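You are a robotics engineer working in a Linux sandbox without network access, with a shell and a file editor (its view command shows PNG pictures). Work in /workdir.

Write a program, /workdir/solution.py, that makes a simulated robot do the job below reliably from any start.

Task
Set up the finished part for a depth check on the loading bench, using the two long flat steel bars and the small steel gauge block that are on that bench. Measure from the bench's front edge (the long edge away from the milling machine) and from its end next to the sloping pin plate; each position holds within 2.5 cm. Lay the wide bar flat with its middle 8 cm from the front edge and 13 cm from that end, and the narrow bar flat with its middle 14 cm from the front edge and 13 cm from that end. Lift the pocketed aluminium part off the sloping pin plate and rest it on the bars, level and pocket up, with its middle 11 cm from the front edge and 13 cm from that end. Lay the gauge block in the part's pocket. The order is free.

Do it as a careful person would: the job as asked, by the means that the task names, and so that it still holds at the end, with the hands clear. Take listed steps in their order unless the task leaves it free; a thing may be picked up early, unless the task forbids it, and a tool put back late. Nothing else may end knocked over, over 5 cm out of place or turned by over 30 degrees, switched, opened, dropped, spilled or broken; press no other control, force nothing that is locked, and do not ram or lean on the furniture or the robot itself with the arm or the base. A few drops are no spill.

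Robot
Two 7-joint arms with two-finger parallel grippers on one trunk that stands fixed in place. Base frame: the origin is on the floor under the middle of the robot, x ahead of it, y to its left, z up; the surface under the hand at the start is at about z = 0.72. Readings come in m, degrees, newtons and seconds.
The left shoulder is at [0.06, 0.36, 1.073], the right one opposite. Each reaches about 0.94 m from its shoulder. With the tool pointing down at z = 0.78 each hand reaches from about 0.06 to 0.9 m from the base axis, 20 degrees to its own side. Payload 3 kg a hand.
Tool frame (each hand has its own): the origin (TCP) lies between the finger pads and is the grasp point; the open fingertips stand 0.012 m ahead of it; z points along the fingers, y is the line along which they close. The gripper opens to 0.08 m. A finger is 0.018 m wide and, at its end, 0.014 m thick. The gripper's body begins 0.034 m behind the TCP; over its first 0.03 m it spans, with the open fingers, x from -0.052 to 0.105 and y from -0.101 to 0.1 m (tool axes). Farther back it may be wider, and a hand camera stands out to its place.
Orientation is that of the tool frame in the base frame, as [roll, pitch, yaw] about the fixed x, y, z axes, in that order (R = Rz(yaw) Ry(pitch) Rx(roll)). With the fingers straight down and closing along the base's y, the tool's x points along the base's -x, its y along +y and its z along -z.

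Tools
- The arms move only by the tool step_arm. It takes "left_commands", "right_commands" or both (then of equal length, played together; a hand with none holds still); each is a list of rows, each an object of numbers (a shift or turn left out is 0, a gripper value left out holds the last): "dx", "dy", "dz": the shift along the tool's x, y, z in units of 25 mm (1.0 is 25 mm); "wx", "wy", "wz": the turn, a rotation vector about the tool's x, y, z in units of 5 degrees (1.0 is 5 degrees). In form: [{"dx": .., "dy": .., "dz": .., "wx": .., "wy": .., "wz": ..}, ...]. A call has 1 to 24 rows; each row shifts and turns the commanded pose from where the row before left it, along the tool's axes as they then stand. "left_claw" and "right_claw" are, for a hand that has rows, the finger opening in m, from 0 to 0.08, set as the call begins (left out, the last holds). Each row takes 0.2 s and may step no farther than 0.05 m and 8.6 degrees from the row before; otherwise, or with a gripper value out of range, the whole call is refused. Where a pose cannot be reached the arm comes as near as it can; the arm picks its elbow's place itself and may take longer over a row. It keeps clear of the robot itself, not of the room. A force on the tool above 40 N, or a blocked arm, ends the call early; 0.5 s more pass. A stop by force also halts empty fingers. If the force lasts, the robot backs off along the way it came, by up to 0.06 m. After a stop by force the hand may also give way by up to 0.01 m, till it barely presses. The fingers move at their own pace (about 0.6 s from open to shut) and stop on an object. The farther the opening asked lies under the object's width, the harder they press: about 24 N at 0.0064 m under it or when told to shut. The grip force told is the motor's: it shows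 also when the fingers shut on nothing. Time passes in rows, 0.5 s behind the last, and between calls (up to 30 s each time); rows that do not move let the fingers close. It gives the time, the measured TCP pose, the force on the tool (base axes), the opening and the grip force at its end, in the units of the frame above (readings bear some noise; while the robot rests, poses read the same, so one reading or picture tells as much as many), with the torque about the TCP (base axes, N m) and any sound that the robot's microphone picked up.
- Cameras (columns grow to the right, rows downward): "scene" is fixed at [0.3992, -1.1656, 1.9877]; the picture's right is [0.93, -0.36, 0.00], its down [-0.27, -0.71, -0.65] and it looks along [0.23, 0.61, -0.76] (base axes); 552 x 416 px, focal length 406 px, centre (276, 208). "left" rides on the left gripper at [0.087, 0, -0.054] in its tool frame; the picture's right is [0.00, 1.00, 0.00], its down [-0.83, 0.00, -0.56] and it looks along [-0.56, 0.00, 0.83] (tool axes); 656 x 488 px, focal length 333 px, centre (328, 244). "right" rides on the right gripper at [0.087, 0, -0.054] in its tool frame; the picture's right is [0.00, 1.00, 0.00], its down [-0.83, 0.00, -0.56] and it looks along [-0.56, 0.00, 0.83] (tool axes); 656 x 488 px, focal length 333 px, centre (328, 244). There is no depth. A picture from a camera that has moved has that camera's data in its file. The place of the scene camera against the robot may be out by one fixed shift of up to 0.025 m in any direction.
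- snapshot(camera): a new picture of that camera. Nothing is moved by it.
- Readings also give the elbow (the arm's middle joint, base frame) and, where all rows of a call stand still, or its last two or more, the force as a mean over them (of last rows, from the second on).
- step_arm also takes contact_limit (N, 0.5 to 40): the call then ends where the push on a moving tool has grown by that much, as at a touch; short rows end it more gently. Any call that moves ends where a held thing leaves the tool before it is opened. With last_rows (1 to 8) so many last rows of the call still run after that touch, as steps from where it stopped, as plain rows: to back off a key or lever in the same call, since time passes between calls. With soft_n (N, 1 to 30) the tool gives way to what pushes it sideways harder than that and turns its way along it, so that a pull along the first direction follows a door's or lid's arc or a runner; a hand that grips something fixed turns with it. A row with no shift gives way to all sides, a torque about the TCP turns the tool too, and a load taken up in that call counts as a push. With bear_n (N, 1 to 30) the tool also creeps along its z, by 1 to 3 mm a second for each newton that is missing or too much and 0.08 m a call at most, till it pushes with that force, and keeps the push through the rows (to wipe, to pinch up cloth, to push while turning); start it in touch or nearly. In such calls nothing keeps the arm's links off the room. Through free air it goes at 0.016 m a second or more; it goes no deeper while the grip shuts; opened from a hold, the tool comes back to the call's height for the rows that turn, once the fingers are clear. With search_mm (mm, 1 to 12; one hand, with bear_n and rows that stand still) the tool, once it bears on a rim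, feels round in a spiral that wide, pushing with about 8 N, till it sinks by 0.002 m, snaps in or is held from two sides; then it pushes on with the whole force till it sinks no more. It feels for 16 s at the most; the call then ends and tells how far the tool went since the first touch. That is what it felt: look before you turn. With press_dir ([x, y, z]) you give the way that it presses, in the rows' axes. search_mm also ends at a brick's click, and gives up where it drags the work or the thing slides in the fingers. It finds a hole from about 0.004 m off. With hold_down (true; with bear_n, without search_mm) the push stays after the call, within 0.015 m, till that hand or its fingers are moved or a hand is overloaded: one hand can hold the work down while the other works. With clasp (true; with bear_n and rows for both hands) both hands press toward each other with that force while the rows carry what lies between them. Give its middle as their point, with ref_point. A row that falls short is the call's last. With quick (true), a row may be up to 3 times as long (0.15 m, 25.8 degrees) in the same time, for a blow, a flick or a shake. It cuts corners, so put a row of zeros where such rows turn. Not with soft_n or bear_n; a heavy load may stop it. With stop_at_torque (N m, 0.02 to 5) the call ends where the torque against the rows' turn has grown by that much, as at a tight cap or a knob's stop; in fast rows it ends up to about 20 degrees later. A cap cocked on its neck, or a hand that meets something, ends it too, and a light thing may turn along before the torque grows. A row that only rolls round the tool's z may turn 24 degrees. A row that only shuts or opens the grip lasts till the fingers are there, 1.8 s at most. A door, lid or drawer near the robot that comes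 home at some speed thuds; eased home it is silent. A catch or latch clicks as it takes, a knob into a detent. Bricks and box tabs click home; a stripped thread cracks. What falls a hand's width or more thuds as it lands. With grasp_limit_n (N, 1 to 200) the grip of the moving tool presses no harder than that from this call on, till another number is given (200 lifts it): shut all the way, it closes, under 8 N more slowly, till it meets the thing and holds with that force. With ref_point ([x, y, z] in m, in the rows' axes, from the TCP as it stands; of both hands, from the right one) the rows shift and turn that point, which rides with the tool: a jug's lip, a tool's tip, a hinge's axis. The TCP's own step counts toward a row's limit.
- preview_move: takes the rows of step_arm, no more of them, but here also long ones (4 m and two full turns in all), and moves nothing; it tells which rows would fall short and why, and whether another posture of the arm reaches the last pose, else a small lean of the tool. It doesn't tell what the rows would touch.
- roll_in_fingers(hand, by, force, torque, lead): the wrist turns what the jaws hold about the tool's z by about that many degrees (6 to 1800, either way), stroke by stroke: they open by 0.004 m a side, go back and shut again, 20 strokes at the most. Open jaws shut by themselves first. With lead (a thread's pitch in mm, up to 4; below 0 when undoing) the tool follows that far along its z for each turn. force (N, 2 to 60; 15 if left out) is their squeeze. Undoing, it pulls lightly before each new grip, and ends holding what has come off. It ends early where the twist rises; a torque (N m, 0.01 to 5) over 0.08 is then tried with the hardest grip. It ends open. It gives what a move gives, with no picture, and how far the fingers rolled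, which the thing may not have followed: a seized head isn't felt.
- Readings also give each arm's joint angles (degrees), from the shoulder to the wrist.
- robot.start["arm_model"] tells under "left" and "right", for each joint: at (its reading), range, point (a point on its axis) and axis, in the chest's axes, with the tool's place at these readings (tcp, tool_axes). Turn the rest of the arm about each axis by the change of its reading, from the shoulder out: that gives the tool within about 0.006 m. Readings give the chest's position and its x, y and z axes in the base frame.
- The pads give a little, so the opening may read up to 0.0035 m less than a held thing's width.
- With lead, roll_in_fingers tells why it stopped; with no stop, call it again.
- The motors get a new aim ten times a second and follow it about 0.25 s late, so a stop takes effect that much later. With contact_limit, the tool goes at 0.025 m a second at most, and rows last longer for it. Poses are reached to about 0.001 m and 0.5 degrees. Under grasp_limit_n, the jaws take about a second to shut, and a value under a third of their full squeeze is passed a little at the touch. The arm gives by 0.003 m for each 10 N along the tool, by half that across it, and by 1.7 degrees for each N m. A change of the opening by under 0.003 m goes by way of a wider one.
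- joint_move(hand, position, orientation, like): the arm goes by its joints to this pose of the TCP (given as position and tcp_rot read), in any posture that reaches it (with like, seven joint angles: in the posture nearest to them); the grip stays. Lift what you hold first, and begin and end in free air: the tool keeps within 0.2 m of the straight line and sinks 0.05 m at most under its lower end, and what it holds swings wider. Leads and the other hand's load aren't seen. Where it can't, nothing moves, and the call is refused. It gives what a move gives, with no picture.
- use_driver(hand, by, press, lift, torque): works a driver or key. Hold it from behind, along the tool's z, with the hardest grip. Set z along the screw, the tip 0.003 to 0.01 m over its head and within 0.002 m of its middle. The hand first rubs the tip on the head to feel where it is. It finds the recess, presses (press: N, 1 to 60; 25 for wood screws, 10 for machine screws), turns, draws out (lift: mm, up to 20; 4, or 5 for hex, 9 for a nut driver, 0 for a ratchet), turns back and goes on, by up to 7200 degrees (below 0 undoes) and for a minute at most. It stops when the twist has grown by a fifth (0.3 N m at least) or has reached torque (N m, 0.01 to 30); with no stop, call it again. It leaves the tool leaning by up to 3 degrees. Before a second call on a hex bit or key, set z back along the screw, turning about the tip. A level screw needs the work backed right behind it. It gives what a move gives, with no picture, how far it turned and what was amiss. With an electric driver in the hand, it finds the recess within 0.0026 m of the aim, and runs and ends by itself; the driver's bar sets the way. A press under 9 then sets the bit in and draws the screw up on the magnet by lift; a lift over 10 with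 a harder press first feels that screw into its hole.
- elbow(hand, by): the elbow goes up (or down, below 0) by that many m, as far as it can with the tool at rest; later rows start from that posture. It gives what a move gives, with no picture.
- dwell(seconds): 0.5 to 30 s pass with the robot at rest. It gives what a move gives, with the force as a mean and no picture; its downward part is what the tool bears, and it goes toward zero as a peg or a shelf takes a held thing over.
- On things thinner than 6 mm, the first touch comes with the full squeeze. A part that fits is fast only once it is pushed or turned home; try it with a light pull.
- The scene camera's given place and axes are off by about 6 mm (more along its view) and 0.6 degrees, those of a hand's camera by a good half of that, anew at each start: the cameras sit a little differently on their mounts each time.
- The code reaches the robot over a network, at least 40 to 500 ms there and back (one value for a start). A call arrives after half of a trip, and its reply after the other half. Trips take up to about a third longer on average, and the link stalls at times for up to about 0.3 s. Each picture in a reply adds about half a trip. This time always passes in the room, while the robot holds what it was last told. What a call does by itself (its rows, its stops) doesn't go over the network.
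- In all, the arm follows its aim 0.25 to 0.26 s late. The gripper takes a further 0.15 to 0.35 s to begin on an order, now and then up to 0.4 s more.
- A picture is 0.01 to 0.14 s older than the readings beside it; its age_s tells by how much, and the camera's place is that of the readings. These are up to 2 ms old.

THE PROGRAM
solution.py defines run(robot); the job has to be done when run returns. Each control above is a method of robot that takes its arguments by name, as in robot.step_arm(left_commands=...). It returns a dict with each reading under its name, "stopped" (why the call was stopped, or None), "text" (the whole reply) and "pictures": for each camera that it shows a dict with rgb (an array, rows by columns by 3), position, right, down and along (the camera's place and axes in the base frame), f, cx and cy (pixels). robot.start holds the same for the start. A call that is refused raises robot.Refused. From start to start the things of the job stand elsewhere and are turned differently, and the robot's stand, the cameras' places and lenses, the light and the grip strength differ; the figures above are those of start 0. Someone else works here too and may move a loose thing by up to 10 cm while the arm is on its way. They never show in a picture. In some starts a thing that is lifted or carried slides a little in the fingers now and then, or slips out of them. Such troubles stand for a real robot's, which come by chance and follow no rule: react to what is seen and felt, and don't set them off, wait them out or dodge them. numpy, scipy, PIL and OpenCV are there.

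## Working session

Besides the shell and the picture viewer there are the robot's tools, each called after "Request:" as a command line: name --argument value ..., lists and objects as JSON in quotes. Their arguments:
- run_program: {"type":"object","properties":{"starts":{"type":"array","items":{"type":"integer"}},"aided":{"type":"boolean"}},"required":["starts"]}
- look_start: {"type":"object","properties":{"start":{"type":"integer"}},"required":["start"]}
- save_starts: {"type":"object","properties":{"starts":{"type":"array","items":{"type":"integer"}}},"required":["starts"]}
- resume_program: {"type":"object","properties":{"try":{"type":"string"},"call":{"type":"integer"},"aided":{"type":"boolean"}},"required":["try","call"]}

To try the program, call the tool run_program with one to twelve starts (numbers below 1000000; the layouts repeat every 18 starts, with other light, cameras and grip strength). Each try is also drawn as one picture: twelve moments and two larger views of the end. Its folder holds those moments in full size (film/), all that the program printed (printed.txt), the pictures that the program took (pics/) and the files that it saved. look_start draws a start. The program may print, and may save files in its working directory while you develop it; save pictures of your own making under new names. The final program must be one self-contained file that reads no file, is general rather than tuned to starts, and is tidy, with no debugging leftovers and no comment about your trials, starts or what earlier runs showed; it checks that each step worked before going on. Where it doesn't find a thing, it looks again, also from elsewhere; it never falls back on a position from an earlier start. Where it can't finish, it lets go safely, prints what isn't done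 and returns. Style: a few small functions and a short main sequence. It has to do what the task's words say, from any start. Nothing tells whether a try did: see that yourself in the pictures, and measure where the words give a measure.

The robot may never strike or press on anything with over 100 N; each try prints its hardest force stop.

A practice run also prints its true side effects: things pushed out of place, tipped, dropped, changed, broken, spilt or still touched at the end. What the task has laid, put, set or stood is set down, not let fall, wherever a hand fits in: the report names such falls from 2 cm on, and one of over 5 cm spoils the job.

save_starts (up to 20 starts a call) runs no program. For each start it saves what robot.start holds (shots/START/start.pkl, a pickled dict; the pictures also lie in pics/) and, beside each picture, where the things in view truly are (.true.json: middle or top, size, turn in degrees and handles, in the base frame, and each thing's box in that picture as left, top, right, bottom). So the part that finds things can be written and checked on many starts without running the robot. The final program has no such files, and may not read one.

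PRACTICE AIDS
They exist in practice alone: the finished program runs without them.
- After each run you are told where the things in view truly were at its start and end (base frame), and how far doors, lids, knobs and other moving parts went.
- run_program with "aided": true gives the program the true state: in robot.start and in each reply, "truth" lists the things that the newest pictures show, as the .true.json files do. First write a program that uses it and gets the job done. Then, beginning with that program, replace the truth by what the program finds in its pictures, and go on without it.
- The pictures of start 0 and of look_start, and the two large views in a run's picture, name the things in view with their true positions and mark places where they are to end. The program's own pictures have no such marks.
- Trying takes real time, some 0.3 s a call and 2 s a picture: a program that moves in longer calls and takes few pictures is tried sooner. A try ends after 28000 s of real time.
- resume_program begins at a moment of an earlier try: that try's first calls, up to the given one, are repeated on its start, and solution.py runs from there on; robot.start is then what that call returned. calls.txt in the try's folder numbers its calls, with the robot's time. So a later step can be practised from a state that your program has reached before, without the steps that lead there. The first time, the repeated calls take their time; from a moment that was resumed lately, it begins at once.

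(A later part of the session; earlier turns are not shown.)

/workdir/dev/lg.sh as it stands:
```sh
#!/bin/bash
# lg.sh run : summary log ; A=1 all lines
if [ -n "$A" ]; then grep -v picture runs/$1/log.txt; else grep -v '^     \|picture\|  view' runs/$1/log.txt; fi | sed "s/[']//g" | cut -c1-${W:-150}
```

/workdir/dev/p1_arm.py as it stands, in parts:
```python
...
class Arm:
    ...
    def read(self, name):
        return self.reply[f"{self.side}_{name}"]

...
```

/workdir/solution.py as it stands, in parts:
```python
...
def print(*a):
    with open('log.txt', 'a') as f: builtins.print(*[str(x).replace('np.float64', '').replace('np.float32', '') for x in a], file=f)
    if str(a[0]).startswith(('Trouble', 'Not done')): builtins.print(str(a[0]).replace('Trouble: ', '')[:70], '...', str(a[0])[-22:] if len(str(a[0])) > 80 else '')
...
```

```bash
cd /workdir; W=170 dev/lg.sh 029_start104 | grep -v survey; A=1 W=200 dev/lg.sh 029_start104 | grep -A9 nearer | cut -c1-170
```

```text
  camera right 0.6 [-0.0019 -0.0011 -0.0017]
  camera left 0.53 [-0.0017 -0.0001  0.0019]
   bench 0.87
  bench 0.5 e-2 -2 y-0.0
  unwind
  inspect part 0.4 e0 1 -0 y-0 t14/14 [((0.17), e-13 8 28 y-0 t6/14)]
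  unwind
  inspect wide bar 0.29 e-2 -0 -0 y-0 t0/0 [((0.21), e-26 -12 35 y0 t0/0)]
  inspect wide bar 0.3 e-2 1 0 y-0 t0/0 [((0.22), e-25 -10 33 y-0 t0/0)]
  inspect wide bar 0.4 e-1 1 -0 y-0 t0/0 [((0.21), e-27 4 32 y-0 t0/0)]
  inspect narrow bar 0.48 e-1 -0 -2 y0 t0/0 [((0.31), e-10 -10 29 y0 t0/0)]
  inspect gauge block 0.4 e-1 -0 2 y0 t0/0 [((0.14), e-1 -91 7 y16 t0/0)]
TRANSFER wide bar [ 0.08 -0.13  0.01]
  inspect wide bar 0.4 e-1 -1 -1 y-0 t0/0 [((0.27), e-22 -13 35 y0 t0/0)]
  nearer right 24 [-0.178  0.     0.   ]
Trouble: no hand reached the wide bar and its goal
  inspect wide bar 0.33 e-1 -0 1 y0 t0/0 [((0.2), e-16 9 28 y0 t0/0)]
TRANSFER wide bar [ 0.08 -0.13  0.01]
  inspect wide bar 0.34 e-1 0 1 y0 t0/0 [((0.22), e-24 -11 34 y0 t0/0)]
  nearer right 16 [-0.162  0.     0.   ]
Trouble: no hand reached the wide bar and its goal
  inspect wide bar 0.47 e-1 0 -0 y-0 t0/0 [((0.18), e-8 10 31 y0 t0/0)]
TRANSFER wide bar [ 0.08 -0.13  0.01]
  inspect wide bar 0.51 e-1 0 -0 y-0 t0/0 [((0.22), e-13 7 29 y0 t0/0)]
  grasp 5.5 right 0.028 [-0.     0.     0.002] [ 0. -0.  0.] [0.705, 27.395, 0.674, 12.005]
  near 0.45 0.002 e-1 0 0 y-0 t0/0
  short 0.0004
  short 0.0016
  inspect wide bar 0.52 e-1 -0 0 y0 t0/0 [((0.16), e-7 37 22 y0 t0/0)]
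TRANSFER narrow bar [ 0.14 -0.13  0.01]
  inspect narrow bar 0.68 e-1 -0 -1 y0 t0/0 [((0.4), e-9 -9 28 y-0 t0/0)]
  grasp 15.2 right 0.014 [-0.     0.     0.003] [8. 0. 0.] [0.598, 38.13, 0.712, 16.153]
  near 0.48 0.001 e-1 -0 0 y0 t0/0
  short 0.0002
Trouble: the right arm stopped: stopped in row 1 (right hand): the held thing left the tool; the commanded pose is now the measured one
  unwind
  inspect part 0.58 e0 1 -1 y-0 t14/14 [((0.22), e-15 9 35 y-1 t5/14)]
  unwind
  inspect wide bar 0.5 e-1 0 -1 y0 t0/0 [((0.25), e-9 10 30 y-1 t0/0)]
  inspect narrow bar 0.39 e-1 -5 -3 y0 t0/0 [((0.24), e-15 -15 30 y0 t0/0)]
  inspect gauge block 0.54 e-1 -2 1 y-0 t0/0 [((0.18), e15 84 10 y16 t0/0)]
TRANSFER narrow bar [ 0.14 -0.13  0.01]
  inspect narrow bar 0.35 e-4 -2 6 y0 t0/0 [((0.23), e-17 -19 34 y0 t0/0)]
  unwind
  grasp 9.2 left 0.014 [0.    0.    0.002] [-0.  0.  0.] [0.674, -20.682, 0.681, -20.603]
  near 0.5 0.009 e-4 -2 6 y0 t0/0
  short -0.006
  short 0.001
  unwind
  inspect wide bar 0.52 e-1 -0 0 y-0 t0/0 [((0.19), e-8 10 34 y1 t0/0)]
  inspect narrow bar 0.37 e-1 -0 0 y-0 t0/0 [((0.22), e-17 -10 36 y0 t0/0)]
TRANSFER part [ 0.11  -0.13   0.035]
  unwind
  inspect part 0.56 e0 1 -1 y-1 t14/14 [((0.22), e-13 8 27 y-0 t6/14)]
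  grasp 18.8 left 0.0235 [-0.     0.036  0.002] [ -0. -14.   0.] [0.311, -47.545, 0.682, -20.797]
  near 0.45 0.002 e-1 1 1 y-1 t14/14
  short -0.0007
Trouble: the left arm stopped: stopped in row 13 (left hand): the held thing left the tool; the commanded pose is now the measured one
  inspect part 0.46 e-0 2 -1 y-0 t14/14 [((0.17), e0 -9 37 y-1 t14/14)]
  unwind
  inspect wide bar 0.52 e-1 0 -0 y0 t0/0 []
  inspect narrow bar 0.39 e-2 -1 5 y-0 t0/0 [((0.21), e-17 -12 38 y-0 t0/0)]
  inspect gauge block 0.53 e-1 -2 -2 y0 t0/0 [((0.33), e-9 -1 28 y-0 t0/0)]
TRANSFER part [ 0.11  -0.13   0.035]
  unwind
  inspect part 0.54 e0 0 -2 y-1 t14/14 [((0.15), e-13 -11 36 y-7 t25/14)]
  grasp 17.9 left 0.0235 [ 0.    -0.036  0.002] [ -0. -14.   0.] [0.374, -27.656, 0.618, -18.349]
  near 0.41 0.002 e-1 0 1 y-1 t14/14
  short -0.001
  short 0.0105
  unwind
  inspect part 0.59 e-1 0 -0 y1 t0/0 [((0.23), e-17 -9 33 y1 t13/0)]
TRANSFER gauge block [ 0.109 -0.132  0.034]
  inspect gauge block 0.58 e-1 -1 -2 y-1 t0/0 [((0.13), e-39 79 8 y-77 t0/0)]
  grasp 8.1 right 0.02 [-0.     0.     0.003] [ 0. -0.  0.] [0.64, 6.328, 0.693, -76.005]
  near 0.43 0.001 e-2 -1 1 y-1 t0/0
  short 0.0002
  short 0.0013
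  inspect part 0.59 e-1 1 0 y1 t1/0 []
  inspect gauge block 0.39 e0 -0 -3 y-1 t0/0 [((0.16), e-17 -23 26 y1 t0/0)]
  unwind
Done: the set-up is in place.
  nearer right 24 [-0.178  0.     0.   ]
      171.7 r [0.8954, -0.2581, 0.8639] F [0.1, -0.9, 0.8] o 0.0 17.0 [-1, 64, 16, 56, -25, 46, -106]  
      175.0 r [0.9064, -0.2588, 0.8504] F [-1.1, 0.4, 0.1] o 0.0 16.5 [-4, 66, 20, 56, -35, 39, -148]  
      176.3 r [0.9052, -0.2598, 0.7896] F [0.4, 0.2, 0.3] o 0.0 17.3 [-3, 74, 19, 51, -36, 36, -148]  
      180.6 r [0.9069, -0.2599, 0.7449] F [-0.6, -0.8, -0.3] o 0.0 17.1 [-1, 82, 18, 42, -35, 37, -150] stopped in row 18 (right hand): the force on the tool change 
      181.5 r [0.9069, -0.26, 0.745] F [-2.2, 0.9, 3.7] o 0.0 17.2 [-1, 82, 18, 42, -35, 37, -150]  
      186.0 r [0.8464, -0.2603, 0.7434] F [0.4, 0.4, -0.6] o 0.0 17.4 [-4, 65, 13, 73, -42, 23, -137]  
      187.2 r [0.8462, -0.2601, 0.7879] F [0.1, 1.5, -0.3] o 0.0 17.6 [-5, 60, 15, 78, -41, 25, -138]  
Trouble: no hand reached the wide bar and its goal
      189.5 r [0.8463, -0.2603, 0.7884] F [-0.3, -0.3, 0.6] o 0.008 0.1 [-5, 60, 15, 78, -41, 25, -138]  
--
  nearer right 16 [-0.162  0.     0.   ]
      211.7 r [0.8815, -0.257, 0.8607] F [0.1, 0.3, 0.5] o 0.0 16.9 [-3, 63, 18, 57, -20, 49, -118]  
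      214.6 r [0.8906, -0.2583, 0.8492] F [-0.2, -0.5, 0.3] o 0.0 17.6 [-6, 66, 24, 56, -27, 46, -156]  
      215.7 r [0.8909, -0.2572, 0.7919] F [0.4, -0.4, 0.8] o 0.0 16.8 [-4, 73, 22, 51, -28, 44, -157]  
      220.2 r [0.8906, -0.2585, 0.745] F [0.6, 0.4, 0.4] o 0.0 16.9 [-3, 80, 21, 43, -28, 43, -158] stopped in row 19 (right hand): the force on the tool change 
      221.1 r [0.8904, -0.2582, 0.7449] F [-1.9, -0.1, 3.0] o 0.0 17.3 [-3, 80, 21, 44, -28, 43, -158]  
      225.7 r [0.831, -0.2578, 0.7449] F [1.5, 0.4, 4.2] o 0.0 17.2 [-8, 64, 19, 75, -32, 29, -149]  
      226.8 r [0.8299, -0.2586, 0.7885] F [1.3, 0.1, -0.1] o 0.0 17.3 [-9, 59, 21, 79, -31, 31, -149]  
Trouble: no hand reached the wide bar and its goal
      229.1 r [0.8307, -0.2583, 0.7887] F [-0.3, -0.5, -0.5] o 0.0079 0.0 [-9, 59, 21, 78, -31, 31, -149]  
```

```bash
cd /workdir; dev/build.sh final; awk 'length>120{print FILENAME": "FNR}' solution.py; grep -n "TAG\|miss(\|log(\|keep(\|DEV\|pickle\|open(" solution.py; grep -n "print" solution.py; python3 - <<'EOF'
import ast,re,collections
src=open('/workdir/solution.py').read(); t=ast.parse(src)
names=set()
for n in ast.walk(t):
    if isinstance(n,(ast.FunctionDef,ast.ClassDef)): names.add(n.name)
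    if isinstance(n,ast.Name) and isinstance(n.ctx,ast.Store): names.add(n.id)
    if isinstance(n,ast.alias): names.add(n.asname or n.name)
    if isinstance(n,ast.Attribute) and isinstance(n.ctx,ast.Store): names.add(n.attr)
    if isinstance(n,ast.arg): names.add(n.arg)
print('used once:',[n for n in names if len(re.findall(r'\b'+n+r'\b',src))<2])
print('longest:',sorted(((n.end_lineno-n.lineno+1,n.name) for n in ast.walk(t) if isinstance(n,ast.FunctionDef)),reverse=True)[:6])
EOF
cp solution.py dev/solution_final_v2.py; mkdir -p dev/v2; cp dev/p0_head.py dev/p1_arm.py dev/p2_see.py dev/p3_job.py dev/v2/; md5sum solution.py
```

```text
881 ../solution.py
134:        self.shot, colours = shot, np.log(shot["rgb"] + np.float32(50))
874:            print(f"Trouble: {trouble}")
879:        print(f"Trouble: {trouble}")
881:    print(f"Not done; not in place: {', '.join(undone)}." if undone else "Done: the set-up is in place.")
used once: ['run']
longest: [(26, 'take'), (25, 'transfer'), (25, 'search'), (25, 'fit'), (19, 'run'), (18, 'stands_out')]
9ac106ac53ae28b38b28feb01533da85  solution.py
```

Request:
run_program --starts '[200,201,202,203,204,205,206,207,208,209]' --aided false

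```text
start 200: the program ran to its end; ended at 433 s after 226 calls; force stops 0; side effects: none; picture: runs/030_start200/film.png
truly, at the start (base frame, m): steel parallel middle [0.806, -0.069, 0.725], turned -90.0 degrees; loading bench top top [0.96, -0.42, 0.72], turned -90.0 degrees; steel parallel middle [0.792, -0.374, 0.725], turned -90.0 degrees; milled part middle [0.466, 0.373, 0.946], turned -90.0 degrees; gauge block middle [0.722, -0.382, 0.724], turned -96.0 degrees
truly, at the end (base frame, m): steel parallel middle [0.692, 0.05, 0.725], turned -90.0 degrees; loading bench top top [0.96, -0.42, 0.72], turned -90.0 degrees; milled part middle [0.721, 0.051, 0.742], turned -90.0 degrees; gauge block middle [0.724, 0.051, 0.749], turned -90.0 degrees
truly, parts that move: digital scale tare button slides from 0 (shut) to 2 (open) mm: -0 at the start, -0 to -0 on the way, -0 at the end; gauge slider slides from 0 (shut) to 90 (open) mm: 1.5 at the start, 1.5 to 1.5 on the way, 1.5 at the end
Trouble: the wide bar has moved
Trouble: the right arm stopped: stopped in row 22 (right hand): the held thing left the tool; the commanded pose is now the measured one
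Trouble: the right arm stopped: stopped in row 12 (right hand): the held thing left the tool; the commanded pose is now the measured one
Done: the set-up is in place.

start 201: the program ran to its end; ended at 1010 s after 579 calls; force stops 0; side effects: none; picture: runs/030_start201/film.png
truly, at the start (base frame, m): steel parallel middle [0.596, -0.609, 0.725], turned -135.0 degrees; loading bench top top [0.523, -0.693, 0.72], turned -135.0 degrees; steel parallel middle [0.4, -0.569, 0.725], turned -135.0 degrees; milled part middle [0.735, 0.218, 0.946], turned -135.0 degrees; gauge block middle [0.772, -0.631, 0.724], turned 48.0 degrees
truly, at the end (base frame, m): steel parallel middle [0.664, -0.17, 0.725], turned -135.0 degrees; loading bench top top [0.523, -0.693, 0.72], turned -135.0 degrees; steel parallel middle [0.706, -0.211, 0.725], turned -135.0 degrees; milled part middle [0.687, -0.19, 0.742], turned -135.0 degrees; gauge block middle [0.689, -0.189, 0.749], turned 45.0 degrees
truly, parts that move: digital scale tare button slides from 0 (shut) to 2 (open) mm: -0 at the start, -0 to -0 on the way, -0 at the end; gauge slider slides from 0 (shut) to 90 (open) mm: 1.5 at the start, 1.5 to 1.5 on the way, 1.5 at the end
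Trouble: the left hand lost its load
Trouble: the right hand lost its load
Trouble: something is in the fingers' way at the gauge block
Trouble: something is in the fingers' way at the gauge block
Trouble: something is in the fingers' way at the gauge block
Trouble: something is in the fingers' way at the gauge block
Trouble: the right arm stopped: stopped in row 8 (right hand): the held thing left the tool; the commanded pose is now the measured one
Trouble: something is in the fingers' way at the gauge block
Trouble: something is in the fingers' way at the gauge block
Done: the set-up is in place.

start 202: the program ran to its end; ended at 266 s after 152 calls; force stops 0; side effects: none; picture: runs/030_start202/film.png
truly, at the start (base frame, m): steel parallel middle [0.626, -0.315, 0.725], turned -90.0 degrees; loading bench top top [0.91, -0.47, 0.72], turned -90.0 degrees; steel parallel middle [0.717, -0.2, 0.725], turned -90.0 degrees; milled part middle [0.416, 0.323, 0.946], turned -90.0 degrees; gauge block middle [0.698, -0.371, 0.724], turned -172.0 degrees
truly, at the end (base frame, m): loading bench top top [0.91, -0.47, 0.72], turned -90.0 degrees; milled part middle [0.67, 0.0, 0.742], turned -90.0 degrees
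truly, parts that move: digital scale tare button slides from 0 (shut) to 2 (open) mm: -0 at the start, -0 to -0 on the way, -0 at the end; first stand drawer slides from 0 (shut) to 340 (open) mm: 0 at the start, 0 to 0 on the way, 0 at the end; second stand drawer slides from 0 (shut) to 340 (open) mm: 0 at the start, 0 to 0 on the way, 0 at the end
Done: the set-up is in place.

start 203: the program ran to its end; ended at 379 s after 229 calls; force stops 0; side effects: none; picture: runs/030_start203/film.png
truly, at the start (base frame, m): steel parallel middle [0.609, -0.389, 0.725], turned -90.0 degrees; loading bench top top [0.81, -0.42, 0.72], turned -90.0 degrees; steel parallel middle [0.51, -0.253, 0.725], turned -90.0 degrees; milled part middle [0.316, 0.373, 0.946], turned -90.0 degrees; gauge block middle [0.808, -0.212, 0.724], turned -113.0 degrees
truly, at the end (base frame, m): steel parallel middle [0.54, 0.046, 0.725], turned -90.0 degrees; loading bench top top [0.81, -0.42, 0.72], turned -90.0 degrees; steel parallel middle [0.6, 0.049, 0.725], turned -89.0 degrees; milled part middle [0.57, 0.05, 0.742], turned -90.0 degrees; gauge block middle [0.571, 0.051, 0.749], turned -90.0 degrees
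truly, parts that move: gauge slider slides from 0 (shut) to 90 (open) mm: 1.5 at the start, 1.5 to 1.5 on the way, 1.5 at the end; digital scale tare button slides from 0 (shut) to 2 (open) mm: -0 at the start, -0 to -0 on the way, -0 at the end
Trouble: the right hand lost its load
Trouble: the right hand lost its load
Done: the set-up is in place.

start 204: the program ran to its end; ended at 394 s after 229 calls; force stops 0; side effects: none; picture: runs/030_start204/film.png
truly, at the start (base frame, m): steel parallel middle [0.685, -0.46, 0.725], turned -90.0 degrees; loading bench top top [0.81, -0.47, 0.72], turned -90.0 degrees; steel parallel middle [0.564, -0.206, 0.725], turned -90.0 degrees; milled part middle [0.316, 0.323, 0.946], turned -90.0 degrees; gauge block middle [0.596, -0.36, 0.724], turned -139.0 degrees
truly, at the end (base frame, m): steel parallel middle [0.541, 0.0, 0.725], turned -91.0 degrees; loading bench top top [0.81, -0.47, 0.72], turned -90.0 degrees; steel parallel middle [0.602, -0.002, 0.725], turned -90.0 degrees; milled part middle [0.572, 0.0, 0.742], turned -90.0 degrees; gauge block middle [0.572, 0.002, 0.749], turned -91.0 degrees
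truly, parts that move: digital scale tare button slides from 0 (shut) to 2 (open) mm: -0 at the start, -0 to -0 on the way, -0 at the end
Trouble: the right hand lost its load
Trouble: the right hand lost its load
Done: the set-up is in place.

start 205: the program ran to its end; ended at 616 s after 313 calls; force stops 0; side effects: none; picture: runs/030_start205/film.png
truly, at the start (base frame, m): steel parallel middle [0.475, -0.179, 0.725], turned -90.0 degrees; loading bench top top [0.81, -0.47, 0.72], turned -90.0 degrees; steel parallel middle [0.671, -0.415, 0.725], turned -90.0 degrees; milled part middle [0.316, 0.323, 0.946], turned -90.0 degrees; gauge block middle [0.724, -0.381, 0.724], turned -90.0 degrees
truly, at the end (base frame, m): steel parallel middle [0.539, -0.002, 0.725], turned -90.0 degrees; loading bench top top [0.81, -0.47, 0.72], turned -90.0 degrees; steel parallel middle [0.599, -0.001, 0.725], turned -90.0 degrees; milled part middle [0.568, -0.002, 0.742], turned -90.0 degrees; gauge block middle [0.569, -0.001, 0.749], turned -90.0 degrees
truly, parts that move: digital scale tare button slides from 0 (shut) to 2 (open) mm: -0 at the start, -0 to -0 on the way, -0 at the end
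Trouble: the wide bar has moved
Trouble: the right hand lost its load
Trouble: the right arm stopped: stopped in row 12 (right hand): the held thing left the tool; the commanded pose is now the measured one
Trouble: the right hand lost its load
Trouble: the right arm stopped: stopped in row 9 (right hand): the held thing left the tool; the commanded pose is now the measured one
Done: the set-up is in place.

start 206: the program ran to its end; ended at 425 s after 255 calls; force stops 0; side effects: none; picture: runs/030_start206/film.png
truly, at the start (base frame, m): steel parallel middle [0.591, -0.064, 0.725], turned -90.0 degrees; loading bench top top [0.81, -0.47, 0.72], turned -90.0 degrees; steel parallel middle [0.516, -0.329, 0.725], turned -90.0 degrees; milled part middle [0.316, 0.323, 0.946], turned -90.0 degrees; gauge block middle [0.64, -0.107, 0.724], turned -53.0 degrees
truly, at the end (base frame, m): steel parallel middle [0.538, -0.004, 0.725], turned -90.0 degrees; loading bench top top [0.81, -0.47, 0.72], turned -90.0 degrees; milled part middle [0.566, -0.002, 0.742], turned -90.0 degrees; gauge block middle [0.568, -0.003, 0.749], turned -90.0 degrees
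truly, parts that move: digital scale tare button slides from 0 (shut) to 2 (open) mm: -0 at the start, -0 to -0 on the way, -0 at the end; first stand drawer slides from 0 (shut) to 340 (open) mm: 0 at the start, 0 to 0 on the way, 0 at the end; second stand drawer slides from 0 (shut) to 340 (open) mm: 0 at the start, 0 to 0 on the way, 0 at the end
Trouble: the right arm stopped: stopped in row 24 (right hand): the held thing left the tool; the commanded pose is now the measured one
Trouble: the right arm stopped: stopped in row 14 (right hand): the held thing left the tool; the commanded pose is now the measured one
Done: the set-up is in place.

start 207: the program ran to its end; ended at 344 s after 202 calls; force stops 0; side effects: none; picture: runs/030_start207/film.png
truly, at the start (base frame, m): steel parallel middle [0.5, -0.158, 0.725], turned -90.0 degrees; loading bench top top [0.81, -0.47, 0.72], turned -90.0 degrees; steel parallel middle [0.642, -0.181, 0.725], turned -90.0 degrees; milled part middle [0.316, 0.323, 0.946], turned -90.0 degrees; gauge block middle [0.593, -0.437, 0.724], turned 19.0 degrees
truly, at the end (base frame, m): steel parallel middle [0.54, -0.003, 0.725], turned -90.0 degrees; loading bench top top [0.81, -0.47, 0.72], turned -90.0 degrees; steel parallel middle [0.6, -0.003, 0.725], turned -90.0 degrees; milled part middle [0.571, -0.003, 0.742], turned -90.0 degrees; gauge block middle [0.571, -0.004, 0.749], turned 90.0 degrees
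truly, parts that move: digital scale tare button slides from 0 (shut) to 2 (open) mm: -0 at the start, -0 to -0 on the way, -0 at the end; gauge slider slides from 0 (shut) to 90 (open) mm: 1.5 at the start, 1.5 to 1.5 on the way, 1.5 at the end
Trouble: the wide bar has moved
Trouble: the right arm stopped: stopped in row 9 (right hand): the held thing left the tool; the commanded pose is now the measured one
Done: the set-up is in place.

start 208: the program ran to its end; ended at 254 s after 148 calls; force stops 0; side effects: none; picture: runs/030_start208/film.png
truly, at the start (base frame, m): steel parallel middle [0.473, -0.293, 0.725], turned -90.0 degrees; loading bench top top [0.81, -0.47, 0.72], turned -90.0 degrees; steel parallel middle [0.658, 0.01, 0.725], turned -90.0 degrees; milled part middle [0.316, 0.323, 0.946], turned -90.0 degrees; gauge block middle [0.828, -0.234, 0.724], turned -77.0 degrees
truly, at the end (base frame, m): steel parallel middle [0.543, -0.001, 0.725], turned -90.0 degrees; loading bench top top [0.81, -0.47, 0.72], turned -90.0 degrees; steel parallel middle [0.602, 0.0, 0.725], turned -90.0 degrees; milled part middle [0.573, 0.002, 0.742], turned -90.0 degrees; gauge block middle [0.573, 0.003, 0.749], turned -90.0 degrees
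truly, parts that move: digital scale tare button slides from 0 (shut) to 2 (open) mm: -0 at the start, -0 to -0 on the way, -0 at the end; gauge slider slides from 0 (shut) to 90 (open) mm: 1.5 at the start, 1.5 to 1.5 on the way, 1.5 at the end
Done: the set-up is in place.

start 209: the program ran to its end; ended at 318 s after 177 calls; force stops 0; side effects: none; picture: runs/030_start209/film.png
truly, at the start (base frame, m): steel parallel middle [0.645, -0.212, 0.725], turned -90.0 degrees; loading bench top top [0.86, -0.47, 0.72], turned -90.0 degrees; steel parallel middle [0.691, -0.29, 0.725], turned -90.0 degrees; milled part middle [0.366, 0.323, 0.946], turned -90.0 degrees; gauge block middle [0.912, -0.291, 0.724], turned -151.0 degrees
truly, at the end (base frame, m): steel parallel middle [0.59, 0.0, 0.725], turned -90.0 degrees; loading bench top top [0.86, -0.47, 0.72], turned -90.0 degrees; steel parallel middle [0.652, 0.0, 0.725], turned -91.0 degrees; milled part middle [0.621, 0.001, 0.742], turned -90.0 degrees; gauge block middle [0.622, 0.001, 0.749], turned -90.0 degrees
truly, parts that move: digital scale tare button slides from 0 (shut) to 2 (open) mm: -0 at the start, -0 to -0 on the way, -0 at the end; gauge slider slides from 0 (shut) to 90 (open) mm: 1.5 at the start, 1.5 to 1.5 on the way, 1.5 at the end
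Trouble: the right arm stopped: stopped in row 1 (right hand): the held thing left the tool; the commanded pose is now the measured one
Done: the set-up is in place.
```

```bash
cd /workdir; md5sum solution.py; cat dev/endpics.py; python3 dev/endpics.py 030_start200:0.96,-0.42,-90 030_start202:0.91,-0.47,-90 030_start206:0.81,-0.47,-90 030_start201:0.523,-0.693,-135
```

```text
9ac106ac53ae28b38b28feb01533da85  solution.py
# endpics.py RUN:X,Y,yaw ... : last hand picture rectified on the bench with goal outlines of the bars
import sys,glob,json,numpy as np,cv2
tiles=[]
for a in sys.argv[1:]:
    run,v=a.split(':'); X,Y,yaw=map(float,v.split(','))
    t=np.radians(yaw+90); R=np.array([[np.cos(t),-np.sin(t)],[np.sin(t),np.cos(t)]])
    corner=np.array([X,Y])+R@[-0.35,0.60]
    fs=sorted(glob.glob(f'/workdir/runs/{run}/pics/*.json'),key=lambda f:int(f.split('/')[-1].split('_')[0]))
    f=[f for f in fs if 'true' not in f][-1]
    c=json.load(open(f)); im=cv2.imread(f[:-5]+'.png')
    s=0.0006
    gy,gx=np.mgrid[0.20:0.02:-s,0.0:-0.26:-s]   # rows: from front edge; cols: from end
    P=np.dstack([gy,gx])@R.T+corner; P=np.dstack([P,np.full(gx.shape,0.73)])-c['position']
    d=P@c['along']; u=P@c['right']/d*c['f']+c['cx']-.5; w=P@c['down']/d*c['f']+c['cy']-.5
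    o=cv2.remap(im,u.astype('f4'),w.astype('f4'),cv2.INTER_CUBIC)
    px=lambda a,b:(int(b/s),int((0.20-a)/s))
    for fr,wd in((0.08,0.028),(0.14,0.014)):
        cv2.rectangle(o,px(fr-wd/2,0.055),px(fr+wd/2,0.205),(0,200,0),1)
    cv2.line(o,px(0.03,0.01),px(0.03,0.035),(0,0,255),2)
    cv2.putText(o,run[4:]+'  red=2.5cm',(4,14),0,0.45,(0,0,255),1)
    tiles.append(o)
while len(tiles)%3: tiles.append(tiles[0]*0)
cv2.imwrite('/workdir/v/end.png',np.vstack([np.hstack(tiles[i:i+3]) for i in range(0,len(tiles),3)]))
```

View /workdir/v/end.png

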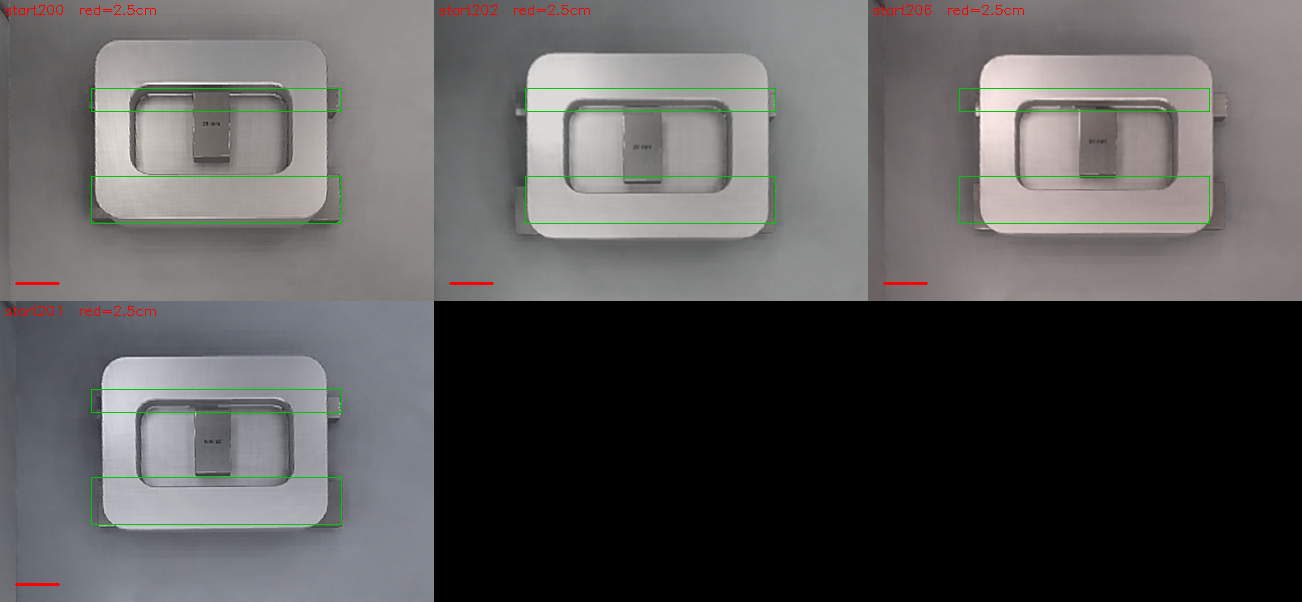

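View /workdir/runs/030_start202/film.png

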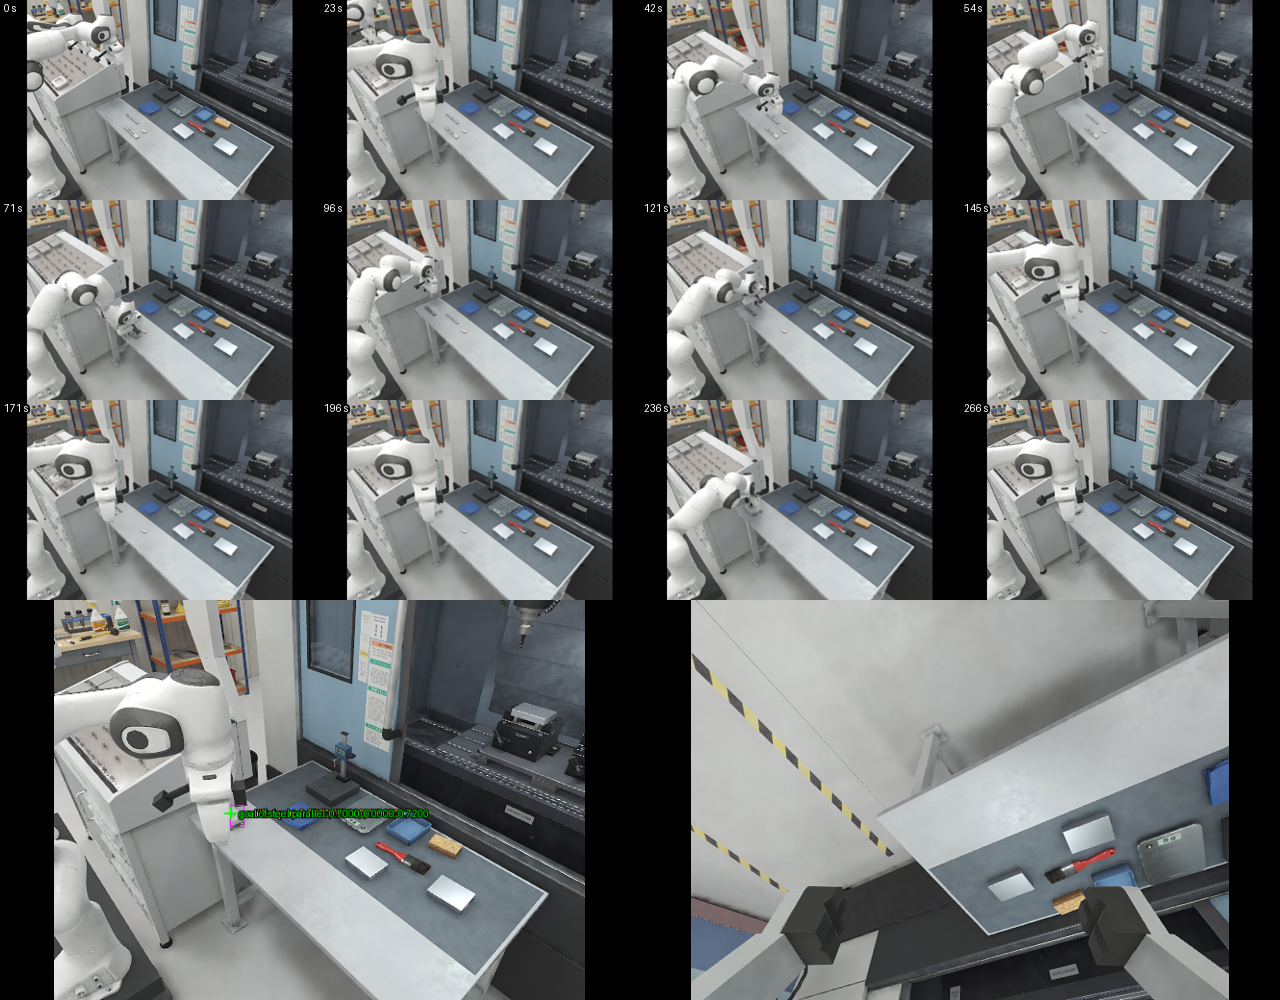

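Request:
run_program --starts '[210,211,212,213,214,215,216,217,230,237]' --aided false

```text
start 210: the program ran to its end; ended at 449 s after 246 calls; force stops 0; side effects: none; picture: runs/031_start210/film.png
truly, at the start (base frame, m): steel parallel middle [0.641, -0.252, 0.725], turned -90.0 degrees; loading bench top top [0.86, -0.42, 0.72], turned -90.0 degrees; steel parallel middle [0.553, -0.328, 0.725], turned -90.0 degrees; milled part middle [0.366, 0.373, 0.946], turned -90.0 degrees; gauge block middle [0.71, -0.23, 0.724], turned -20.0 degrees
truly, at the end (base frame, m): steel parallel middle [0.59, 0.051, 0.725], turned -90.0 degrees; loading bench top top [0.86, -0.42, 0.72], turned -90.0 degrees; steel parallel middle [0.649, 0.049, 0.725], turned -90.0 degrees; milled part middle [0.62, 0.045, 0.742], turned -90.0 degrees; gauge block middle [0.621, 0.044, 0.749], turned -90.0 degrees
truly, parts that move: digital scale tare button slides from 0 (shut) to 2 (open) mm: -0 at the start, -0 to -0 on the way, -0 at the end
Trouble: the wide bar has moved
Trouble: the right hand lost its load
Trouble: the narrow bar stood on its edge
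Trouble: the right arm stopped: stopped in row 24 (right hand): the held thing left the tool; the commanded pose is now the measured one
Done: the set-up is in place.

start 211: the program ran to its end; ended at 315 s after 179 calls; force stops 0; side effects: none; picture: runs/031_start211/film.png
truly, at the start (base frame, m): steel parallel middle [0.603, -0.528, 0.725], turned -90.0 degrees; loading bench top top [0.81, -0.42, 0.72], turned -90.0 degrees; steel parallel middle [0.543, -0.121, 0.725], turned -90.0 degrees; milled part middle [0.316, 0.373, 0.946], turned -90.0 degrees; gauge block middle [0.873, -0.31, 0.724], turned 55.0 degrees
truly, at the end (base frame, m): steel parallel middle [0.541, 0.051, 0.725], turned -90.0 degrees; loading bench top top [0.81, -0.42, 0.72], turned -90.0 degrees; steel parallel middle [0.601, 0.05, 0.725], turned -90.0 degrees; milled part middle [0.573, 0.051, 0.742], turned -90.0 degrees
truly, parts that move: digital scale tare button slides from 0 (shut) to 2 (open) mm: -0 at the start, -0 to -0 on the way, -0 at the end; gauge slider slides from 0 (shut) to 90 (open) mm: 1.5 at the start, 1.5 to 1.5 on the way, 1.5 at the end
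Done: the set-up is in place.

start 212: the program ran to its end; ended at 336 s after 171 calls; force stops 0; side effects: none; picture: runs/031_start212/film.png
truly, at the start (base frame, m): steel parallel middle [0.858, -0.285, 0.725], turned -90.0 degrees; loading bench top top [0.96, -0.42, 0.72], turned -90.0 degrees; steel parallel middle [0.726, -0.247, 0.725], turned -90.0 degrees; milled part middle [0.466, 0.373, 0.946], turned -90.0 degrees; gauge block middle [0.726, -0.097, 0.724], turned 164.0 degrees
truly, at the end (base frame, m): steel parallel middle [0.691, 0.051, 0.725], turned -90.0 degrees; loading bench top top [0.96, -0.42, 0.72], turned -90.0 degrees; milled part middle [0.722, 0.051, 0.742], turned -90.0 degrees; gauge block middle [0.721, 0.052, 0.749], turned 90.0 degrees
truly, parts that move: digital scale tare button slides from 0 (shut) to 2 (open) mm: -0 at the start, -0 to -0 on the way, -0 at the end
Trouble: the wide bar has moved
Done: the set-up is in place.

start 213: the program ran to its end; ended at 304 s after 152 calls; force stops 0; side effects: none; picture: runs/031_start213/film.png
truly, at the start (base frame, m): steel parallel middle [0.576, -0.412, 0.725], turned -90.0 degrees; loading bench top top [0.86, -0.32, 0.72], turned -90.0 degrees; steel parallel middle [0.688, -0.368, 0.725], turned -90.0 degrees; milled part middle [0.366, 0.473, 0.946], turned -90.0 degrees; gauge block middle [0.858, -0.267, 0.724], turned 30.0 degrees
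truly, at the end (base frame, m): steel parallel middle [0.59, 0.15, 0.725], turned -90.0 degrees; loading bench top top [0.86, -0.32, 0.72], turned -90.0 degrees; milled part middle [0.624, 0.149, 0.742], turned -90.0 degrees
truly, parts that move: digital scale tare button slides from 0 (shut) to 2 (open) mm: -0 at the start, -0 to -0 on the way, -0 at the end; gauge slider slides from 0 (shut) to 90 (open) mm: 1.5 at the start, 1.5 to 1.5 on the way, 1.5 at the end; first stand drawer slides from 0 (shut) to 340 (open) mm: 0 at the start, 0 to 0 on the way, 0 at the end; second stand drawer slides from 0 (shut) to 340 (open) mm: 0 at the start, 0 to 0 on the way, 0 at the end
Done: the set-up is in place.

start 214: the program ran to its end; ended at 329 s after 154 calls; force stops 0; side effects: none; picture: runs/031_start214/film.png
truly, at the start (base frame, m): steel parallel middle [0.703, -0.18, 0.725], turned -90.0 degrees; loading bench top top [0.91, -0.37, 0.72], turned -90.0 degrees; steel parallel middle [0.653, -0.255, 0.725], turned -90.0 degrees; milled part middle [0.416, 0.423, 0.946], turned -90.0 degrees; gauge block middle [0.752, -0.402, 0.724], turned 90.0 degrees
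truly, at the end (base frame, m): steel parallel middle [0.642, 0.102, 0.725], turned -90.0 degrees; loading bench top top [0.91, -0.37, 0.72], turned -90.0 degrees; milled part middle [0.673, 0.101, 0.742], turned -90.0 degrees; gauge block middle [0.674, 0.1, 0.749], turned 90.0 degrees
truly, parts that move: digital scale tare button slides from 0 (shut) to 2 (open) mm: -0 at the start, -0 to -0 on the way, -0 at the end
Done: the set-up is in place.

start 215: the program ran to its end; ended at 274 s after 154 calls; force stops 0; side effects: none; picture: runs/031_start215/film.png
truly, at the start (base frame, m): steel parallel middle [0.601, -0.073, 0.725], turned -90.0 degrees; loading bench top top [0.86, -0.42, 0.72], turned -90.0 degrees; steel parallel middle [0.715, -0.391, 0.725], turned -90.0 degrees; milled part middle [0.366, 0.373, 0.946], turned -90.0 degrees; gauge block middle [0.914, -0.258, 0.724], turned 71.0 degrees
truly, at the end (base frame, m): steel parallel middle [0.592, 0.05, 0.725], turned -90.0 degrees; loading bench top top [0.86, -0.42, 0.72], turned -90.0 degrees; steel parallel middle [0.653, 0.049, 0.725], turned -90.0 degrees; milled part middle [0.623, 0.053, 0.742], turned -90.0 degrees; gauge block middle [0.625, 0.054, 0.749], turned 90.0 degrees
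truly, parts that move: digital scale tare button slides from 0 (shut) to 2 (open) mm: -0 at the start, -0 to -0 on the way, -0 at the end; gauge slider slides from 0 (shut) to 90 (open) mm: 1.5 at the start, 1.5 to 1.5 on the way, 1.5 at the end; first stand drawer slides from 0 (shut) to 340 (open) mm: 0 at the start, 0 to 0 on the way, 0 at the end; second stand drawer slides from 0 (shut) to 340 (open) mm: 0 at the start, 0 to 0 on the way, 0 at the end
Done: the set-up is in place.

start 216: the program ran to its end; ended at 462 s after 267 calls; force stops 0; side effects: none; picture: runs/031_start216/film.png
truly, at the start (base frame, m): steel parallel middle [0.687, -0.234, 0.725], turned -90.0 degrees; loading bench top top [0.86, -0.42, 0.72], turned -90.0 degrees; steel parallel middle [0.632, -0.355, 0.725], turned -90.0 degrees; milled part middle [0.366, 0.373, 0.946], turned -90.0 degrees; gauge block middle [0.845, -0.178, 0.724], turned -164.0 degrees
truly, at the end (base frame, m): steel parallel middle [0.59, 0.047, 0.725], turned -90.0 degrees; loading bench top top [0.86, -0.42, 0.72], turned -90.0 degrees; steel parallel middle [0.649, 0.047, 0.725], turned -90.0 degrees; milled part middle [0.619, 0.047, 0.742], turned -90.0 degrees; gauge block middle [0.623, 0.046, 0.749], turned -180.0 degrees
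truly, parts that move: digital scale tare button slides from 0 (shut) to 2 (open) mm: -0 at the start, -0 to -0 on the way, -0 at the end; gauge slider slides from 0 (shut) to 90 (open) mm: 1.5 at the start, 1.5 to 1.5 on the way, 1.5 at the end; first stand drawer slides from 0 (shut) to 340 (open) mm: 0 at the start, 0 to 0 on the way, 0 at the end; second stand drawer slides from 0 (shut) to 340 (open) mm: 0 at the start, 0 to 0 on the way, 0 at the end
Trouble: the wide bar slipped out
Trouble: the right hand lost its load
Trouble: the right arm stopped: stopped in row 1 (right hand): the held thing left the tool; the commanded pose is now the measured one
Done: the set-up is in place.

start 217: the program ran to its end; ended at 400 s after 234 calls; force stops 0; side effects: none; picture: runs/031_start217/film.png
truly, at the start (base frame, m): steel parallel middle [0.587, -0.291, 0.725], turned -90.0 degrees; loading bench top top [0.81, -0.47, 0.72], turned -90.0 degrees; steel parallel middle [0.718, -0.325, 0.725], turned -90.0 degrees; milled part middle [0.316, 0.323, 0.946], turned -90.0 degrees; gauge block middle [0.775, -0.129, 0.724], turned 7.0 degrees
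truly, at the end (base frame, m): steel parallel middle [0.542, 0.0, 0.725], turned -90.0 degrees; loading bench top top [0.81, -0.47, 0.72], turned -90.0 degrees; steel parallel middle [0.601, -0.001, 0.725], turned -90.0 degrees; milled part middle [0.573, 0.001, 0.742], turned -90.0 degrees; gauge block middle [0.574, 0.001, 0.749], turned 0.0 degrees
truly, parts that move: digital scale tare button slides from 0 (shut) to 2 (open) mm: -0 at the start, -0 to -0 on the way, -0 at the end; gauge slider slides from 0 (shut) to 90 (open) mm: 1.5 at the start, 1.5 to 1.5 on the way, 1.5 at the end
Trouble: the wide bar has moved
Trouble: the right arm stopped: stopped in row 7 (right hand): the held thing left the tool; the commanded pose is now the measured one
Trouble: the right arm stopped: stopped in row 15 (right hand): the held thing left the tool; the commanded pose is now the measured one
Done: the set-up is in place.

start 230: the program ran to its end; ended at 290 s after 152 calls; force stops 0; side effects: none; picture: runs/031_start230/film.png
truly, at the start (base frame, m): steel parallel middle [0.858, -0.285, 0.725], turned -90.0 degrees; loading bench top top [0.96, -0.42, 0.72], turned -90.0 degrees; steel parallel middle [0.726, -0.247, 0.725], turned -90.0 degrees; milled part middle [0.466, 0.373, 0.946], turned -90.0 degrees; gauge block middle [0.726, -0.097, 0.724], turned 164.0 degrees
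truly, at the end (base frame, m): steel parallel middle [0.688, 0.049, 0.725], turned -90.0 degrees; loading bench top top [0.96, -0.42, 0.72], turned -90.0 degrees; milled part middle [0.719, 0.045, 0.742], turned -90.0 degrees; gauge block middle [0.721, 0.046, 0.749], turned 90.0 degrees
truly, parts that move: digital scale tare button slides from 0 (shut) to 2 (open) mm: -0 at the start, -0 to -0 on the way, -0 at the end; first stand drawer slides from 0 (shut) to 340 (open) mm: 0 at the start, 0 to 0 on the way, 0 at the end; second stand drawer slides from 0 (shut) to 340 (open) mm: 0 at the start, 0 to 0 on the way, 0 at the end
Done: the set-up is in place.

start 237: the program ran to its end; ended at 280 s after 150 calls; force stops 0; side effects: none; picture: runs/031_start237/film.png
truly, at the start (base frame, m): steel parallel middle [0.595, -0.61, 0.725], turned -135.0 degrees; loading bench top top [0.523, -0.693, 0.72], turned -135.0 degrees; steel parallel middle [0.4, -0.569, 0.725], turned -135.0 degrees; milled part middle [0.735, 0.218, 0.946], turned -135.0 degrees; gauge block middle [0.771, -0.631, 0.724], turned 48.0 degrees
truly, at the end (base frame, m): steel parallel middle [0.662, -0.171, 0.725], turned -135.0 degrees; loading bench top top [0.523, -0.693, 0.72], turned -135.0 degrees; steel parallel middle [0.705, -0.212, 0.725], turned -135.0 degrees; milled part middle [0.686, -0.19, 0.742], turned 45.0 degrees; gauge block middle [0.687, -0.191, 0.749], turned 134.0 degrees
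truly, parts that move: digital scale tare button slides from 0 (shut) to 2 (open) mm: -0 at the start, -0 to -0 on the way, -0 at the end; gauge slider slides from 0 (shut) to 90 (open) mm: 1.5 at the start, 1.5 to 1.5 on the way, 1.5 at the end; first stand drawer slides from 0 (shut) to 340 (open) mm: 0 at the start, 0 to 0 on the way, 0 at the end; second stand drawer slides from 0 (shut) to 340 (open) mm: 0 at the start, 0 to 0 on the way, 0 at the end
Done: the set-up is in place.
```

```bash
cd /workdir; md5sum solution.py dev/solution_final_v2.py; python3 dev/endpics.py 031_start211:0.81,-0.42,-90 031_start212:0.96,-0.42,-90 031_start213:0.86,-0.32,-90 031_start214:0.91,-0.37,-90 031_start230:0.96,-0.42,-90 031_start210:0.86,-0.42,-90
for r in runs/030_* runs/031_*; do echo "$(basename $r) slips=$(grep -c 'lost its load\|left the tool\|slipped out' $r/printed.txt) moved=$(grep -c 'has moved' $r/printed.txt) blocked=$(grep -c 'fingers. way' $r/printed.txt) edge=$(grep -c 'on its edge' $r/printed.txt)"; done; grep -n "#" solution.py
```

```text
9ac106ac53ae28b38b28feb01533da85  solution.py
9ac106ac53ae28b38b28feb01533da85  dev/solution_final_v2.py
030_start200 slips=2 moved=1 blocked=0 edge=0
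030_start201 slips=3 moved=0 blocked=6 edge=0
030_start202 slips=0 moved=0 blocked=0 edge=0
030_start203 slips=2 moved=0 blocked=0 edge=0
030_start204 slips=2 moved=0 blocked=0 edge=0
030_start205 slips=4 moved=1 blocked=0 edge=0
030_start206 slips=2 moved=0 blocked=0 edge=0
030_start207 slips=1 moved=1 blocked=0 edge=0
030_start208 slips=0 moved=0 blocked=0 edge=0
030_start209 slips=1 moved=0 blocked=0 edge=0
031_start210 slips=2 moved=1 blocked=0 edge=1
031_start211 slips=0 moved=0 blocked=0 edge=0
031_start212 slips=0 moved=1 blocked=0 edge=0
031_start213 slips=0 moved=0 blocked=0 edge=0
031_start214 slips=0 moved=0 blocked=0 edge=0
031_start215 slips=0 moved=0 blocked=0 edge=0
031_start216 slips=3 moved=0 blocked=0 edge=0
031_start217 slips=2 moved=1 blocked=0 edge=0
031_start230 slips=0 moved=0 blocked=0 edge=0
031_start237 slips=0 moved=0 blocked=0 edge=0
26:MAT_CORNER = (0.25, -0.01, 0)     # of the dark mat, in the bench's frame
27:PLATE_SLOPE, PLATE_Z = 14, 0.25   # the pin plate, and its height abreast of the bench's front edge
28:CARRY = 0.045                     # clears what lies on the bench, and the pins
29:PLAY = 0.016                      # how much wider than a thing the fingers open
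30:LEANS = (0, -8, 8, 16, 24, 30, 36)  # of the hand, to reach farther
38:GRAIN = 0.007                     # edges fainter than this count little
42:CLEAR, FAINT = 0.30, 0.21         # a sighting rated between these counts only if no better one turns up
43:LEVELS = (0, 0.011, 0.024, 0.035)  # a thing may lie on the ground, on a bar, in the pocket or on the part
53:# ---------------------------------------------------------------- geometry
89:DOWN = frame(pitch=180)   # fingers down, the hand's camera looking toward +x
92:# ---------------------------------------------------------------- seeing
240:# ---------------------------------------------------------------- arms
388:        self.last = {}            # where each thing was last seen or let go
389:        self.sure = set()         # things that nothing has disturbed since they were seen
390:        self.lost = {}            # where things left the hand unplanned; they must be set down anew
391:        self.failures = []        # grasps that failed
392:        self.missed = Counter()   # how many searches in a row have not found each thing
454:# ---------------------------------------------------------------- finding
572:# ---------------------------------------------------------------- grasping
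577:    if name == BLOCK:   # only the grip across its width tells whether it lies flat
742:    at_edge = name != PART and (inv(cell.bench) @ pose)[0, 3] < 0.04   # a finger may hang over it
810:# ---------------------------------------------------------------- the job
```

View /workdir/v/end.png

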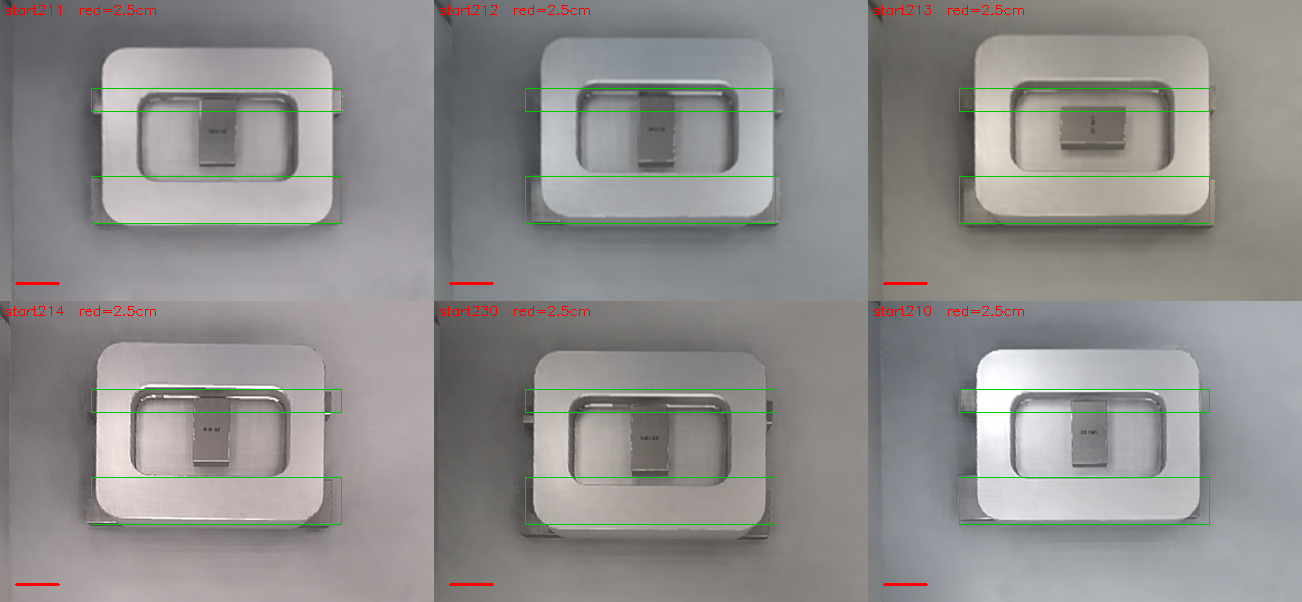

